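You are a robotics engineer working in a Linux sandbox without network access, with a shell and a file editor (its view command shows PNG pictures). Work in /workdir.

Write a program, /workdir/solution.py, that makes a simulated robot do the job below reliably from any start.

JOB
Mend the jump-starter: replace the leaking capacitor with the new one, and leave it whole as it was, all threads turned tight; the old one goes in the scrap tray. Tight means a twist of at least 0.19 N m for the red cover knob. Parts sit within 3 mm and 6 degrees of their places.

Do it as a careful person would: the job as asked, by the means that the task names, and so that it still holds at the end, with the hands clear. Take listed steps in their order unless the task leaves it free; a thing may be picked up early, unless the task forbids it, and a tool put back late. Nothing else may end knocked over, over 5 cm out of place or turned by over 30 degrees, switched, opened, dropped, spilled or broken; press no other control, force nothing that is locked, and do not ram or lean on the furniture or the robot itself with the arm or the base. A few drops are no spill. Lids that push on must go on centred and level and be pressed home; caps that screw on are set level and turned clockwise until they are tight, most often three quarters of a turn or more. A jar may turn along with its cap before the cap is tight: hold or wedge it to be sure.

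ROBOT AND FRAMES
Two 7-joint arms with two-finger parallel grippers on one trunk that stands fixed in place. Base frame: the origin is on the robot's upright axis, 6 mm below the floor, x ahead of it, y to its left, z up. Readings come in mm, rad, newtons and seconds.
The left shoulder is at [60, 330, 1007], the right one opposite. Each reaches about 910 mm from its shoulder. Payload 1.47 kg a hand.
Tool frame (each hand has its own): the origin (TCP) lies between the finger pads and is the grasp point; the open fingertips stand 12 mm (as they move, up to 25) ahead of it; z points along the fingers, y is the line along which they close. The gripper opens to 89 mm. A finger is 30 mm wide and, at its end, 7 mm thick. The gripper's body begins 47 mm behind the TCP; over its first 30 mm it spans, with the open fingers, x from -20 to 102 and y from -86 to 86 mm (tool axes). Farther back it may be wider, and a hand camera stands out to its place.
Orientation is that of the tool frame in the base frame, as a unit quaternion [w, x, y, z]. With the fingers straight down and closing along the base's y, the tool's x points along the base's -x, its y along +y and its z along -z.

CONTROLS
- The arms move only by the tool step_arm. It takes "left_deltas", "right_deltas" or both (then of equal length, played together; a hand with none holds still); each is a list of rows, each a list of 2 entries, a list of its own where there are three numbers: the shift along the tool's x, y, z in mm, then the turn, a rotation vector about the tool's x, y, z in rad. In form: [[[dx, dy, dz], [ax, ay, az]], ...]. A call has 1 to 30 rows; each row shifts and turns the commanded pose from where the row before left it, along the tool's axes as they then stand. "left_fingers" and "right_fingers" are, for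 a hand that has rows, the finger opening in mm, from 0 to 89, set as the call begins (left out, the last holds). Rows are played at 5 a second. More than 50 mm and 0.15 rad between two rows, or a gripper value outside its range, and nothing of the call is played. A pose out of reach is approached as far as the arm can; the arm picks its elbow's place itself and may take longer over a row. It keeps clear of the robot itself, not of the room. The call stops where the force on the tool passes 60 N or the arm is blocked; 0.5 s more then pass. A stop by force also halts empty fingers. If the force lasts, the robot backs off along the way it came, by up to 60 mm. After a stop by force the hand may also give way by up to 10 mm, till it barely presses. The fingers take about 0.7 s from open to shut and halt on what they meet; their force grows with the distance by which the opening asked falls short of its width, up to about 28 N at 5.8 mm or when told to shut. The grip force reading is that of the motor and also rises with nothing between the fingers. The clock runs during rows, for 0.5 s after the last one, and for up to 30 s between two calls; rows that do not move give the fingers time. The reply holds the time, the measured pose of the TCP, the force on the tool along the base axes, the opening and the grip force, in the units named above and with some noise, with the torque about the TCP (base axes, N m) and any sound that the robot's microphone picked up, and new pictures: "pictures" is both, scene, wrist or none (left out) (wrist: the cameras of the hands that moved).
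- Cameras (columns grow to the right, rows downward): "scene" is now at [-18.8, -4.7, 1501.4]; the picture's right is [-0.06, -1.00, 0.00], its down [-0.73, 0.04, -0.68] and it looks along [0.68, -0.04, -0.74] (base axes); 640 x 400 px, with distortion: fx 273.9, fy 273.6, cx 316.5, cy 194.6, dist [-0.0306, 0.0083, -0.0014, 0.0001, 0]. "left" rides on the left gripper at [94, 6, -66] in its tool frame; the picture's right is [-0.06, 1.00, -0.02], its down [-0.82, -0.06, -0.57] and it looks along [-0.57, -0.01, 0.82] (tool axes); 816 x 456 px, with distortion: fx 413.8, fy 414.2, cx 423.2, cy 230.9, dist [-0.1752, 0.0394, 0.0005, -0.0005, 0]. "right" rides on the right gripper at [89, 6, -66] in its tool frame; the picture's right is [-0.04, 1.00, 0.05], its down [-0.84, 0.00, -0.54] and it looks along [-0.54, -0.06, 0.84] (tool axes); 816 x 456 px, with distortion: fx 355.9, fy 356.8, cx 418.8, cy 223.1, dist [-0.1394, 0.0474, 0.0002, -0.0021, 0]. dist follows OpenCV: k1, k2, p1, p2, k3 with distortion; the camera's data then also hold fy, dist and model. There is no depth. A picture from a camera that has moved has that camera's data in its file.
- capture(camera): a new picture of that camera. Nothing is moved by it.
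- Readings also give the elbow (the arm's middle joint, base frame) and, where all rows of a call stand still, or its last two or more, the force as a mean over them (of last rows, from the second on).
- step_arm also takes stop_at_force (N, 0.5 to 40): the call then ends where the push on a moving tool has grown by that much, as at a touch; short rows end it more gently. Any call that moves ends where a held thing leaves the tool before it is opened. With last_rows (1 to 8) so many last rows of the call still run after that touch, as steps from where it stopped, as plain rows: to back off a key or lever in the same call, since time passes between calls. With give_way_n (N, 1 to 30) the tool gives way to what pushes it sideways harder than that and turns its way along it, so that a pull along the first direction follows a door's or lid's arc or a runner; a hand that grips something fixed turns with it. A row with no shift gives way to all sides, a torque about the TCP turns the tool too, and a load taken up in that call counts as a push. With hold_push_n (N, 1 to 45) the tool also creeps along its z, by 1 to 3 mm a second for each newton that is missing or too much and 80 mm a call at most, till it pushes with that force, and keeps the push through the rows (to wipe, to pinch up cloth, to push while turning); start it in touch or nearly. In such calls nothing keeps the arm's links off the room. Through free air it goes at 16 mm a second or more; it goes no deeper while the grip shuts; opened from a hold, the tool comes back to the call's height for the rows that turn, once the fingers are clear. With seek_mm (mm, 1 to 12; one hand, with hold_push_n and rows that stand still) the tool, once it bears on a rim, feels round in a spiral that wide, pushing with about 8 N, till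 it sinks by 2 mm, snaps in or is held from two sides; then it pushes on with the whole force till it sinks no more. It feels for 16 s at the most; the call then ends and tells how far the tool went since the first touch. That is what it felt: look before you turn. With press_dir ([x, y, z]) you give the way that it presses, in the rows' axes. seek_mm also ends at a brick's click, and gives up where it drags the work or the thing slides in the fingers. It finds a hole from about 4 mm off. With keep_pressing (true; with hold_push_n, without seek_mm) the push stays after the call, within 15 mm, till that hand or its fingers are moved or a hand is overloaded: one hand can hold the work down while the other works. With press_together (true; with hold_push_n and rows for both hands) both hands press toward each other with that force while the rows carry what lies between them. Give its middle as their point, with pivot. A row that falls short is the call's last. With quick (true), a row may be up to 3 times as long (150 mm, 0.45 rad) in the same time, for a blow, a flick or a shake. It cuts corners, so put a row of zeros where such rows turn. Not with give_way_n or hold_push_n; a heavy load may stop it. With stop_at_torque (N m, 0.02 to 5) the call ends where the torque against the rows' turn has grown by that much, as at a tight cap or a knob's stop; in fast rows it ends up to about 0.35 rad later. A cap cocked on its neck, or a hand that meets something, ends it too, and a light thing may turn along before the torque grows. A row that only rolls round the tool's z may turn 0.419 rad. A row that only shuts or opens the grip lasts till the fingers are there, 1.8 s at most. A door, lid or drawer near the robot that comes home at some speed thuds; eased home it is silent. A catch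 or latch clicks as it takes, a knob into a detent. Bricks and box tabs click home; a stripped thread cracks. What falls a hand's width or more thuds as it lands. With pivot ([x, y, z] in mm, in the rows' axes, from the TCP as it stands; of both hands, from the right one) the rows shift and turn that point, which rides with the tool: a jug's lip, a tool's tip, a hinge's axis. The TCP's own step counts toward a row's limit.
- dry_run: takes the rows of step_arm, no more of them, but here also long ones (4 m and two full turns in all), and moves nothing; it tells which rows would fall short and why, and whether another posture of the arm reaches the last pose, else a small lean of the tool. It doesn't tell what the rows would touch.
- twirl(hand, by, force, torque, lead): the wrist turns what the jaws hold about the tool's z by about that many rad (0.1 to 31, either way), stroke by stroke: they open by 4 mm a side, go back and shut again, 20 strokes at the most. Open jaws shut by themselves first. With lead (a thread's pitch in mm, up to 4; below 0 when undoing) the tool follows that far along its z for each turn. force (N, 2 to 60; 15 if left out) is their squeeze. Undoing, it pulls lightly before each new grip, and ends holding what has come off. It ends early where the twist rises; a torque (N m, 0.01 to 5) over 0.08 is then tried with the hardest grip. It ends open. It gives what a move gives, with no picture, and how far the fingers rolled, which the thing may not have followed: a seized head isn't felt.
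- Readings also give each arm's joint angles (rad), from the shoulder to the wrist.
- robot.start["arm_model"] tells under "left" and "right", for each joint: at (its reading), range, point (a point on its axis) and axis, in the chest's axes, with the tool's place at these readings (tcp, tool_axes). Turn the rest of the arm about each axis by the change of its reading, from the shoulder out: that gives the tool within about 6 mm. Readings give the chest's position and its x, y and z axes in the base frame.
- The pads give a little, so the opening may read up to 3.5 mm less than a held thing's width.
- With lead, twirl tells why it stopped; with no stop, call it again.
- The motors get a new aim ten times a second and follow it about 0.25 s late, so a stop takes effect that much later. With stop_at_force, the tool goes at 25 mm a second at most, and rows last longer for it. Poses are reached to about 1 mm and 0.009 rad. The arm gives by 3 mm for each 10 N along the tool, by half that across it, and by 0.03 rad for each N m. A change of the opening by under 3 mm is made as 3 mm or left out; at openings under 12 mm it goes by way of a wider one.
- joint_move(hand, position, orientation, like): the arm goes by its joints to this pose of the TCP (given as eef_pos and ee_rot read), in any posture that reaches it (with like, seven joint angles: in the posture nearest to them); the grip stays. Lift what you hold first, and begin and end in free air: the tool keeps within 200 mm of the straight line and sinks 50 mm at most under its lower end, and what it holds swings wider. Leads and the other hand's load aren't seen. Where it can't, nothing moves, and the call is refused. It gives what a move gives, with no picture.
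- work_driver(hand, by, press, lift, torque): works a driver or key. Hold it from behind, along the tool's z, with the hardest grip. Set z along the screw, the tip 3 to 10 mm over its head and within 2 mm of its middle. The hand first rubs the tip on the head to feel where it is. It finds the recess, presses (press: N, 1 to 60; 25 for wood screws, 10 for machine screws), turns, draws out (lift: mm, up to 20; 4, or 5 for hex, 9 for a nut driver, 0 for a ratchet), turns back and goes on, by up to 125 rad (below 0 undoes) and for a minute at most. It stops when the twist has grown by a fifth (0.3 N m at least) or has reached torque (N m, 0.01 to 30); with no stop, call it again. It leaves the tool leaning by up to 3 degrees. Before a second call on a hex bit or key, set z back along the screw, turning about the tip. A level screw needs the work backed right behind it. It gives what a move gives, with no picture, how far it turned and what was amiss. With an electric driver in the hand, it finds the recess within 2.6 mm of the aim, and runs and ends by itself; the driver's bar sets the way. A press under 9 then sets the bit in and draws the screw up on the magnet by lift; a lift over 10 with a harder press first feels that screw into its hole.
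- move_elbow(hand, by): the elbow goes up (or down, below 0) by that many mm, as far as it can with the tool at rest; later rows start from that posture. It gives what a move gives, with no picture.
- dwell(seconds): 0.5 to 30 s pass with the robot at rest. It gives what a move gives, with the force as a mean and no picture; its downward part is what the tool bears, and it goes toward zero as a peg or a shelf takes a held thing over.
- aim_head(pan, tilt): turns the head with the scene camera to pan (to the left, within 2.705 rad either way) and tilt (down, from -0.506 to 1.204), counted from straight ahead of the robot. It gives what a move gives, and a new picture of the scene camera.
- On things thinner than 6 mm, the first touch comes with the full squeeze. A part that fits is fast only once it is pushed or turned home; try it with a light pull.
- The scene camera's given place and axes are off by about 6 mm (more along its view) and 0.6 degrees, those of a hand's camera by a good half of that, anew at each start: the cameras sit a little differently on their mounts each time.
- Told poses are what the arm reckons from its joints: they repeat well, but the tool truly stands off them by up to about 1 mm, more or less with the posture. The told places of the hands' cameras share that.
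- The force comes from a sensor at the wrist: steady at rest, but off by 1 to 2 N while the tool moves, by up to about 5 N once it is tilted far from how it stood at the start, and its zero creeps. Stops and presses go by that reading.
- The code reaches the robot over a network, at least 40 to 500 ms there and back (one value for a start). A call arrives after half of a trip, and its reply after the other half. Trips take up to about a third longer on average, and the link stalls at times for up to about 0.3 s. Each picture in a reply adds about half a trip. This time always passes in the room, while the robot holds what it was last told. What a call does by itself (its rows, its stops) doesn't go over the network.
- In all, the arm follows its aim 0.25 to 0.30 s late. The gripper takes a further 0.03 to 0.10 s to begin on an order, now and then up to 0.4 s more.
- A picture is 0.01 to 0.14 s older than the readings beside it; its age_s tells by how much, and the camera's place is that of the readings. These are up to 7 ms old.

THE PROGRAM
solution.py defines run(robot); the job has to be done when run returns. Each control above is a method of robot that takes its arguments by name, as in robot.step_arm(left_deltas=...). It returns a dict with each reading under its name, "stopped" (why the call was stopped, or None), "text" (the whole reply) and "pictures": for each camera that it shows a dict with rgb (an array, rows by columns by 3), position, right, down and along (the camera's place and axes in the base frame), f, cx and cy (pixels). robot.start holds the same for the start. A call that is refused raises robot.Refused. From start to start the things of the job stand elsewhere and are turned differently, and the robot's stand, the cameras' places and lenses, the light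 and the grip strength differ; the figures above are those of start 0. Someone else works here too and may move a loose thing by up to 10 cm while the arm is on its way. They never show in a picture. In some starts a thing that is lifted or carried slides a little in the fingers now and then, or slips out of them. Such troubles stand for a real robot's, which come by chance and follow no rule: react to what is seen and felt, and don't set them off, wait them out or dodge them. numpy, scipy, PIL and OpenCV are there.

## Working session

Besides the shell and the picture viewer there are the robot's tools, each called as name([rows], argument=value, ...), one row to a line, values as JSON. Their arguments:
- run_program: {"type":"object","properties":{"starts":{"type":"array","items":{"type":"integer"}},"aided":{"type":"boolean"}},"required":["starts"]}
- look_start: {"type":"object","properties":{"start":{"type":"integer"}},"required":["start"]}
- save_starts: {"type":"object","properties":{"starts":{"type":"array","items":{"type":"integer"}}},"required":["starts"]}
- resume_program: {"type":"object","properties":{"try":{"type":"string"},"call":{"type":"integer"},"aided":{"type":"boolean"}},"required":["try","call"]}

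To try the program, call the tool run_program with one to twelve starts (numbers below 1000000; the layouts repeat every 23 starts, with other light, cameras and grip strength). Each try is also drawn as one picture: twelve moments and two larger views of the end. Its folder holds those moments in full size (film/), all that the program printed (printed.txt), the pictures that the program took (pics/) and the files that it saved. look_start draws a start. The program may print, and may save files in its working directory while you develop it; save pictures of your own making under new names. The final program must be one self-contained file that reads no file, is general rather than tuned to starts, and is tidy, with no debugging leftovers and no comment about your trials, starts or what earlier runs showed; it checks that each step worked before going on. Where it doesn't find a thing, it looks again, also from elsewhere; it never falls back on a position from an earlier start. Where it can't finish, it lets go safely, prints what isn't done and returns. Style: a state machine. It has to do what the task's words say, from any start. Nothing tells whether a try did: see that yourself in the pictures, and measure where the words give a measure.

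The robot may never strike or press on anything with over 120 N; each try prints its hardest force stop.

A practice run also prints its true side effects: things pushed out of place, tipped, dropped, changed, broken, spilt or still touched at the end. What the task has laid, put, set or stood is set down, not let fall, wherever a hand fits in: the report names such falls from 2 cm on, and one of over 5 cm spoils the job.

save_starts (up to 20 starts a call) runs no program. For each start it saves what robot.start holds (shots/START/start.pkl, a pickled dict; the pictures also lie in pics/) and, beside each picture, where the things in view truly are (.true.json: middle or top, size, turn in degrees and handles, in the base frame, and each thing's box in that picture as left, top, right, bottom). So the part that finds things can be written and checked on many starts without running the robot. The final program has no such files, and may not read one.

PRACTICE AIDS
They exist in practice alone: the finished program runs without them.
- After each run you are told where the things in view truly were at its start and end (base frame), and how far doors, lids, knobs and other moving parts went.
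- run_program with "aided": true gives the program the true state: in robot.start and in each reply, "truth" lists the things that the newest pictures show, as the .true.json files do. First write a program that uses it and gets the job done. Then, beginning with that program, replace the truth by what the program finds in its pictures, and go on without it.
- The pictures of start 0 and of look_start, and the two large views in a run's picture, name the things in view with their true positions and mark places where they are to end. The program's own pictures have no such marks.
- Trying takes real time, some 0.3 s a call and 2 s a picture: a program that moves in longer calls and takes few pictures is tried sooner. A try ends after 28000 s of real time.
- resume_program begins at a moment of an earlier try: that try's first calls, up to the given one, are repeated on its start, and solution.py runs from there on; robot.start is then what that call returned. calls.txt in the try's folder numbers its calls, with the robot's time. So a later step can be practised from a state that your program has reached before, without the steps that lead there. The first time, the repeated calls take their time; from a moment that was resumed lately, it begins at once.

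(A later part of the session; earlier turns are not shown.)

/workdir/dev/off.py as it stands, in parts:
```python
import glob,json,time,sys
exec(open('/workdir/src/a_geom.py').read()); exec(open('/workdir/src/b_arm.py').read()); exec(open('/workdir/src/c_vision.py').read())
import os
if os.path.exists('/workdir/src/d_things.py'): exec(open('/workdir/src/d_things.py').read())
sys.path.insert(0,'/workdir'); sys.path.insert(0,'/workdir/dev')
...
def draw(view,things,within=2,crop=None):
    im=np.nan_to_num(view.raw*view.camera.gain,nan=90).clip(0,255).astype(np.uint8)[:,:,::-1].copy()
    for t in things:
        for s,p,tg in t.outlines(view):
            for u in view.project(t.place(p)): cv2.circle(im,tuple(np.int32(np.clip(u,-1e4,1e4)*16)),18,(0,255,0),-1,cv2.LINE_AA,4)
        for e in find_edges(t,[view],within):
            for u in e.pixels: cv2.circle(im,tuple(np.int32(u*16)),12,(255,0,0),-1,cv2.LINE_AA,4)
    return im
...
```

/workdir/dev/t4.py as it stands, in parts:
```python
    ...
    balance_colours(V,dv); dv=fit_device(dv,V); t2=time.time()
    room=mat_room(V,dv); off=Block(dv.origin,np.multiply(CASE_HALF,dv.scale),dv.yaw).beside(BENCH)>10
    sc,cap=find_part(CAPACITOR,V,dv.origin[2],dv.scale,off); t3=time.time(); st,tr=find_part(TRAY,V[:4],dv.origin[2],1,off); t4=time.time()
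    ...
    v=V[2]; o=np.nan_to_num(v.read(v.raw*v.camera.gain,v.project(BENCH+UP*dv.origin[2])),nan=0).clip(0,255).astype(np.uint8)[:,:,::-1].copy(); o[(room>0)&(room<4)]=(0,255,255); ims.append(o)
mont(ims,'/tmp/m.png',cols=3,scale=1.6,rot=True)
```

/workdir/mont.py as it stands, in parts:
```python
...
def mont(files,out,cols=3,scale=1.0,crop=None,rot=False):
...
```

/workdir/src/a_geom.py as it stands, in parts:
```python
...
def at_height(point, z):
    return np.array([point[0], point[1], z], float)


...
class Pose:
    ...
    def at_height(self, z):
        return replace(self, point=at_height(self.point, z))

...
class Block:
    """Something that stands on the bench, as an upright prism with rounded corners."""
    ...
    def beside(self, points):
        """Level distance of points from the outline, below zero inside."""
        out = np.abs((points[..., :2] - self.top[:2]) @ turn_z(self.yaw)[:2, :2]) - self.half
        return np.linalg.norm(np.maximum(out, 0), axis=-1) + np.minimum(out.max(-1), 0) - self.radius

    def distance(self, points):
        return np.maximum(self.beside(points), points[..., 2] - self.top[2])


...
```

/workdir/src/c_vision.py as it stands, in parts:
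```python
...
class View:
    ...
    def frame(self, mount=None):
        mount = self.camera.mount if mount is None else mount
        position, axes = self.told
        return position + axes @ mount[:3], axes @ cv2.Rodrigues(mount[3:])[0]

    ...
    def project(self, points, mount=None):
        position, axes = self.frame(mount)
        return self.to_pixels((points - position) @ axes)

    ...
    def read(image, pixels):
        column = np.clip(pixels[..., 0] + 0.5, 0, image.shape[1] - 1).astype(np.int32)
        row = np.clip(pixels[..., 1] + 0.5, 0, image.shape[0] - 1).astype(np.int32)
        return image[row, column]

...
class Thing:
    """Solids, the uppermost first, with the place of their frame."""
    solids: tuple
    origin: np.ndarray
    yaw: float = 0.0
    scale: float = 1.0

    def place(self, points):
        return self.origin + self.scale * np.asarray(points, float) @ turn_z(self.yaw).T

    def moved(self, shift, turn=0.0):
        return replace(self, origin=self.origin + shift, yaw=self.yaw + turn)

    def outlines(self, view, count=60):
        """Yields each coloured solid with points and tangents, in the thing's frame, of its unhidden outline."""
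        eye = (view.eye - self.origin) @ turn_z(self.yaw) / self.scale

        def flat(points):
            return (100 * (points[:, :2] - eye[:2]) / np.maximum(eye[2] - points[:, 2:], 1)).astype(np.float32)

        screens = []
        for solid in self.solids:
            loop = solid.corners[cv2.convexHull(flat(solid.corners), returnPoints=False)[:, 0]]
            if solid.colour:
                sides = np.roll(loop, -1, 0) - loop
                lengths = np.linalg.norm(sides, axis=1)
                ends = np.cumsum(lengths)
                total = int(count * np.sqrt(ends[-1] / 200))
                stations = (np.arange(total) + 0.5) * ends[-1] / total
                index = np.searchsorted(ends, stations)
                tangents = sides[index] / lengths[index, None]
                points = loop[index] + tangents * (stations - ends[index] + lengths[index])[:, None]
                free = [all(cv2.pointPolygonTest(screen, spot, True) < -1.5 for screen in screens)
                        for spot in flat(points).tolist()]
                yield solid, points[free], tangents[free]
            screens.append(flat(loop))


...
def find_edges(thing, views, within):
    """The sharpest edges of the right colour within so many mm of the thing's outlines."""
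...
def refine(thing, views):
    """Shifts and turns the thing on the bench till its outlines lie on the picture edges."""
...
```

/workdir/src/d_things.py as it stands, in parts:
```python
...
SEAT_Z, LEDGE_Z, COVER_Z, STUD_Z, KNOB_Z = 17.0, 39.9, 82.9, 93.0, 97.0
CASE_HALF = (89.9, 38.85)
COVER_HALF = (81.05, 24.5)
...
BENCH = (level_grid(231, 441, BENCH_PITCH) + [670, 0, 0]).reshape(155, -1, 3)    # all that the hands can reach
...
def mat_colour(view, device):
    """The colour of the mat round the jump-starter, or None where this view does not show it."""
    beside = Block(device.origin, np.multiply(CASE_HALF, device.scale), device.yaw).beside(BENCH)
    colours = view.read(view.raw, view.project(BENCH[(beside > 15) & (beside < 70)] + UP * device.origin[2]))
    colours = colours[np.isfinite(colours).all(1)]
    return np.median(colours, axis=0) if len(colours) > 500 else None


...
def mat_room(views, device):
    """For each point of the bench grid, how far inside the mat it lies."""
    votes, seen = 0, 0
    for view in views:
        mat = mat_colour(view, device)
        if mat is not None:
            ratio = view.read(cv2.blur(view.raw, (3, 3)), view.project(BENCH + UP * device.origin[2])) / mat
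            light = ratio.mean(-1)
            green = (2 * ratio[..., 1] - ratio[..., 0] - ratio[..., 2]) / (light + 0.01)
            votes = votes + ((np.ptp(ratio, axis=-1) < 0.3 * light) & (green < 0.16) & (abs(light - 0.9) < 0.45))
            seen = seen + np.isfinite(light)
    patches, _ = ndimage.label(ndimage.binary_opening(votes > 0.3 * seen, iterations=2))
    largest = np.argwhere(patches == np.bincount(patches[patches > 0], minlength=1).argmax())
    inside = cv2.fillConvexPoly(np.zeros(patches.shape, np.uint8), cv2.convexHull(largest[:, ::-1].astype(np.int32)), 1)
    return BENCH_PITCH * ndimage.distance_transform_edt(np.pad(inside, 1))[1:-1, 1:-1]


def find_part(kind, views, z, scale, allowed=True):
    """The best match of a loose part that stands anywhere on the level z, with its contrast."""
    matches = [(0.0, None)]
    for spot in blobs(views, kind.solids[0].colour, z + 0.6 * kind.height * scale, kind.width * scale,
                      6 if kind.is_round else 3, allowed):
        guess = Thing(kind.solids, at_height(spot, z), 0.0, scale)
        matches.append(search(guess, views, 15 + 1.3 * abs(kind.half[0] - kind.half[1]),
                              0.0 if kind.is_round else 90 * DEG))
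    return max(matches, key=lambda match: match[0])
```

View /tmp/m.png

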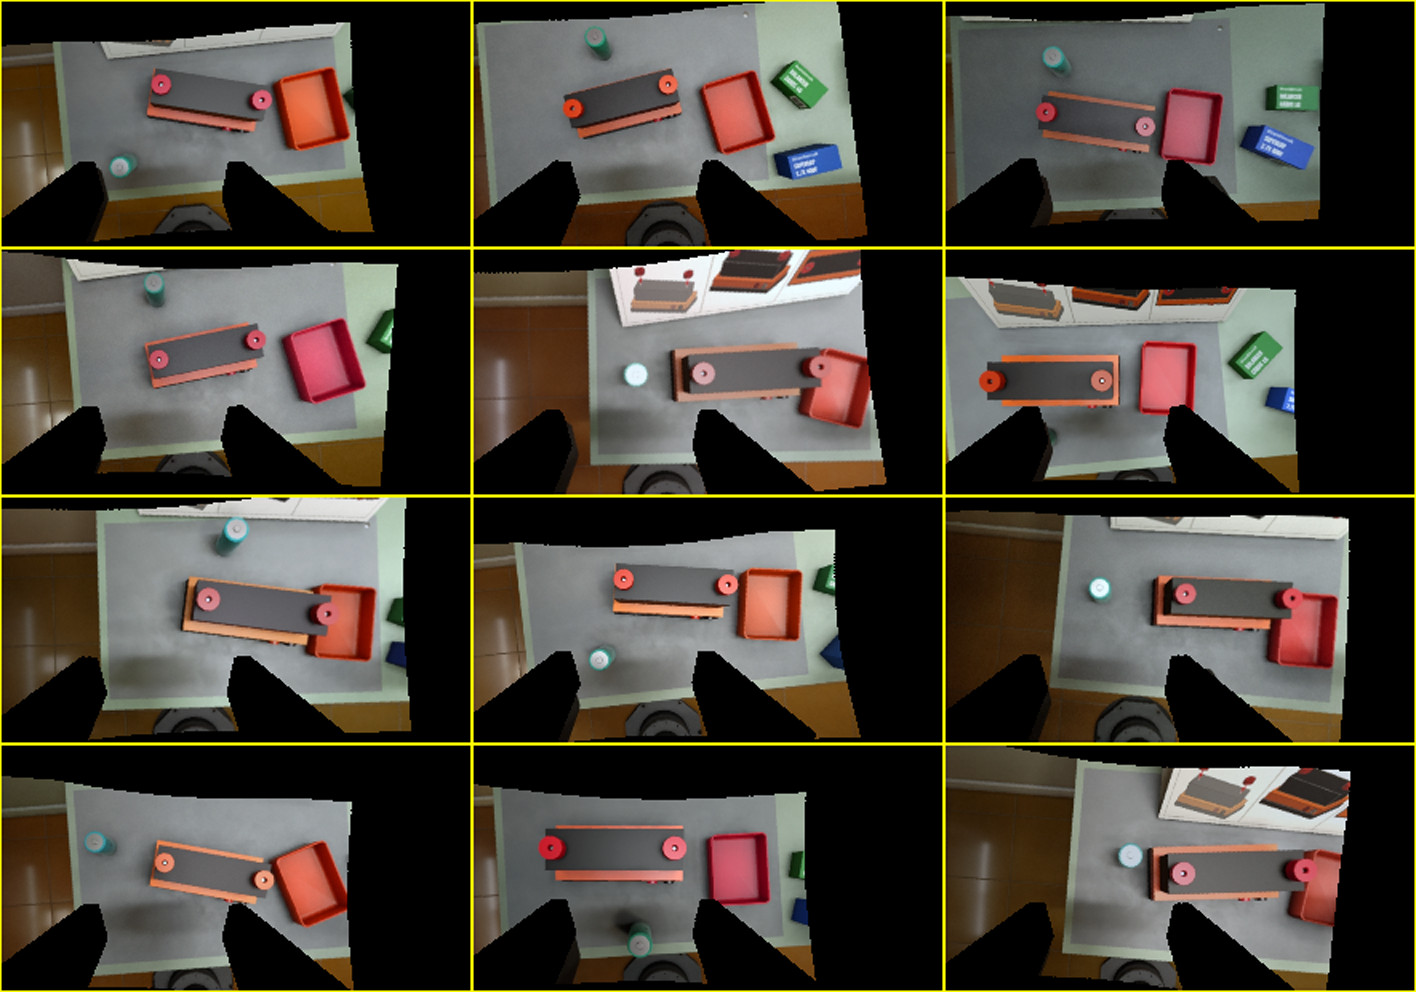

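```bash
cd /workdir && python3 - <<'EOF'
s=open('src/d_things.py').read()
s=s.replace("cv2.blur(view.raw, (3, 3))","view.raw")
s=s.replace("def find_part(kind, views, z, scale, allowed=True):","def find_part(kind, views, z, scale, allowed, among):")
s=s.replace("at_height(spot, z), 0.0, scale)","at_height(spot, z), 0.0, scale, among)")
open('src/d_things.py','w').write(s)
s=open('src/c_vision.py').read()
s=s.replace('''    """Solids, the uppermost first, with the place of their frame."""''','''    """Solids, the uppermost first, with the place of their frame and the blocks that may hide them."""''')
s=s.replace('''    scale: float = 1.0

    def place''','''    scale: float = 1.0
    among: tuple = ()

    def place''')
s=s.replace('''                free = [all(cv2.pointPolygonTest(screen, spot, True) < -1.5 for screen in screens)
                        for spot in flat(points).tolist()]
''','''                free = np.array([all(cv2.pointPolygonTest(screen, spot, True) < -1.5 for screen in screens)
                                 for spot in flat(points).tolist()])
                rays = self.place(points + np.linspace(0.02, 0.7, 30)[:, None, None] * (eye - points))
                for block in self.among:
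                    free &= block.distance(rays).min(0) > 0
''')
open('src/c_vision.py','w').write(s)
s=open('dev/t4.py').read()
s=s.replace("beside(BENCH)>10","beside(BENCH)>10; off&=room>0; am=(Block(dv.place([0,0,LEDGE_Z]),np.multiply(CASE_HALF,dv.scale),dv.yaw,3),Block(dv.place([0,0,KNOB_Z]),np.multiply(COVER_HALF,dv.scale),dv.yaw,2))").replace(",off)",",off,am)")
s=s.replace("mont(ims,'/tmp/m.png',cols=3,scale=1.6,rot=True)","""    for th in (refine(cap,V),tr):
        sc=[sum(e.in_view for e in find_edges(th,[v],2))+(np.linalg.norm((v.eye-th.origin)[:2])/100) for v in V]; v=V[int(np.argmax(sc))]; im=np.pad(draw(v,[th],3),((200,200),(200,200),(0,0))); u=(v.project(th.place([0,0,25]))+200).astype(int); r=130 if th is tr else 70
        i2.append(cv2.resize(im[u[1]-r:u[1]+r,u[0]-r:u[0]+r],(245,245)))
mont(ims,'/tmp/m.png',cols=4,scale=1.245,rot=True); mont(i2[0::2]+i2[1:12:2],'/tmp/m2.png',cols=6)
a,b=cv2.imread('/tmp/m.png'),cv2.imread('/tmp/m2.png'); cv2.imwrite('/tmp/m.png',np.vstack([a[:,:1468],b[:,:1468]]))""")
open('dev/t4.py','w').write(s)
EOF
python3 dev/t4.py | cut -c1-3,60-
```

```text
46 0.98] cap 0.76 [-0.16 -0.48] 0.65 tray 0.48 [-3.4 -2.4] 0 t [0.7 1.9 0.3 1. ]Traceback (most recent call last):
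  File "/workdir/dev/t4.py", line 15, in <module>
    i2.append(cv2.resize(im[u[1]-r:u[1]+r,u[0]-r:u[0]+r],(245,245)))
    ^^
NameError: name 'i2' is not defined. Did you mean: 't2'?
```

View /tmp/m.png

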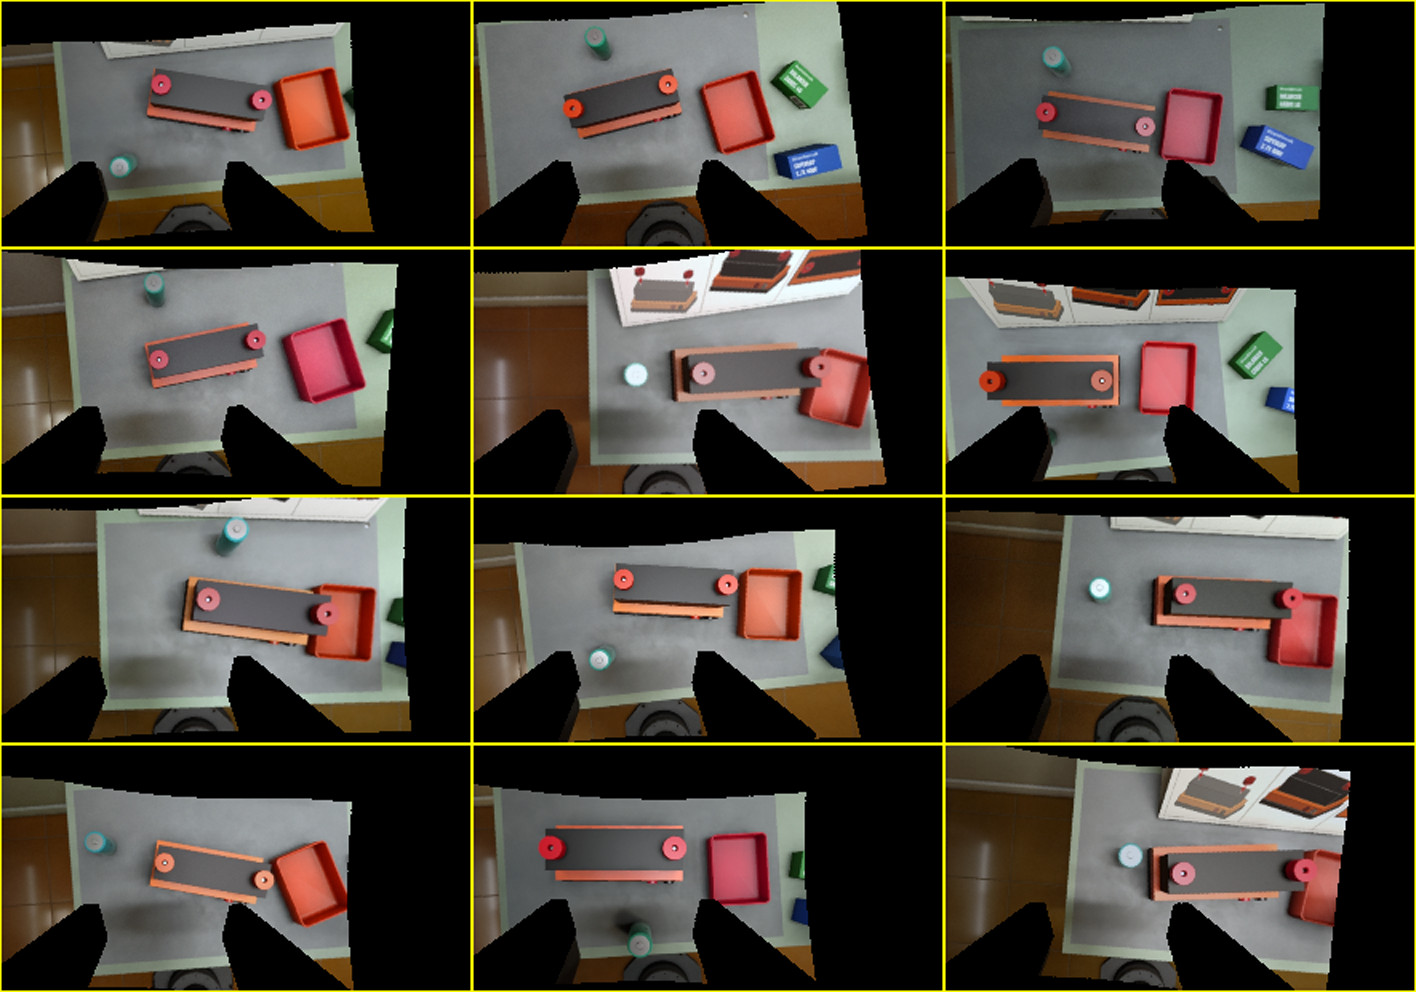

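```bash
cd /workdir && sed -i 's/^ims=\[\]/ims=[]; i2=[]/' dev/t4.py && rm /tmp/m.png && python3 dev/t4.py | cut -c1-3,60-
```

```text
46 0.98] cap 0.76 [-0.16 -0.48] 0.65 tray 0.48 [-3.4 -2.4] 0 t [0.7 2.  0.3 1.1]
47 0.97] cap 0.68 [ 0.23 -0.14] 0.62 tray 0.60 [1.4 0.2] 1 t [0.8 2.  0.3 1.2]
49 7] cap 0.66 [-0.01 -0.28] 0.62 tray 0.58 [1.2 1.8] -1 t [0.6 2.  0.3 1.1]
51 0.95] cap 0.65 [0.04 0.03] 0.66 tray 0.43 [ 4.6 -1. ] -0 t [0.6 1.7 0.3 1. ]
53 8] cap 0.49 [-0.68  0.4 ] 0.56 tray 0.73 [0.2 1.4] -1 t [0.6 1.8 0.3 1.1]
56 0.94] cap 0.68 [0.09 0.2 ] 0.62 tray 0.54 [1.2 1. ] 0 t [0.6 1.7 0.3 1. ]
57 0.93] cap 0.65 [ 0.1 -0.2] 0.66 tray 0.48 [-2.2  1.4] -1 t [0.5 2.2 0.3 1.1]
58 0.92] cap 0.70 [ 0.17 -0.49] 0.65 tray 0.73 [0.4 0.2] 0 t [0.8 1.9 0.3 1.1]
59 0.96] cap 0.73 [0.45 1.32] 0.72 tray 0.65 [ 3.2 -1.4] 0 t [0.5 2.2 0.2 1. ]
61 0.92] cap 0.68 [-0.78 -0.12] 0.54 tray 0.60 [3.2 2.2] -1 t [0.6 2.  0.3 1.1]
66 0.97] cap 0.64 [-1.19  0.85] 0.58 tray 0.66 [0.  3.2] -0 t [0.6 2.2 0.3 1. ]
68 0.91] cap 0.63 [ 0.33 -0.04] 0.65 tray 0.62 [ 0.  -2.2] 1 t [0.6 1.9 0.3 1. ]
```

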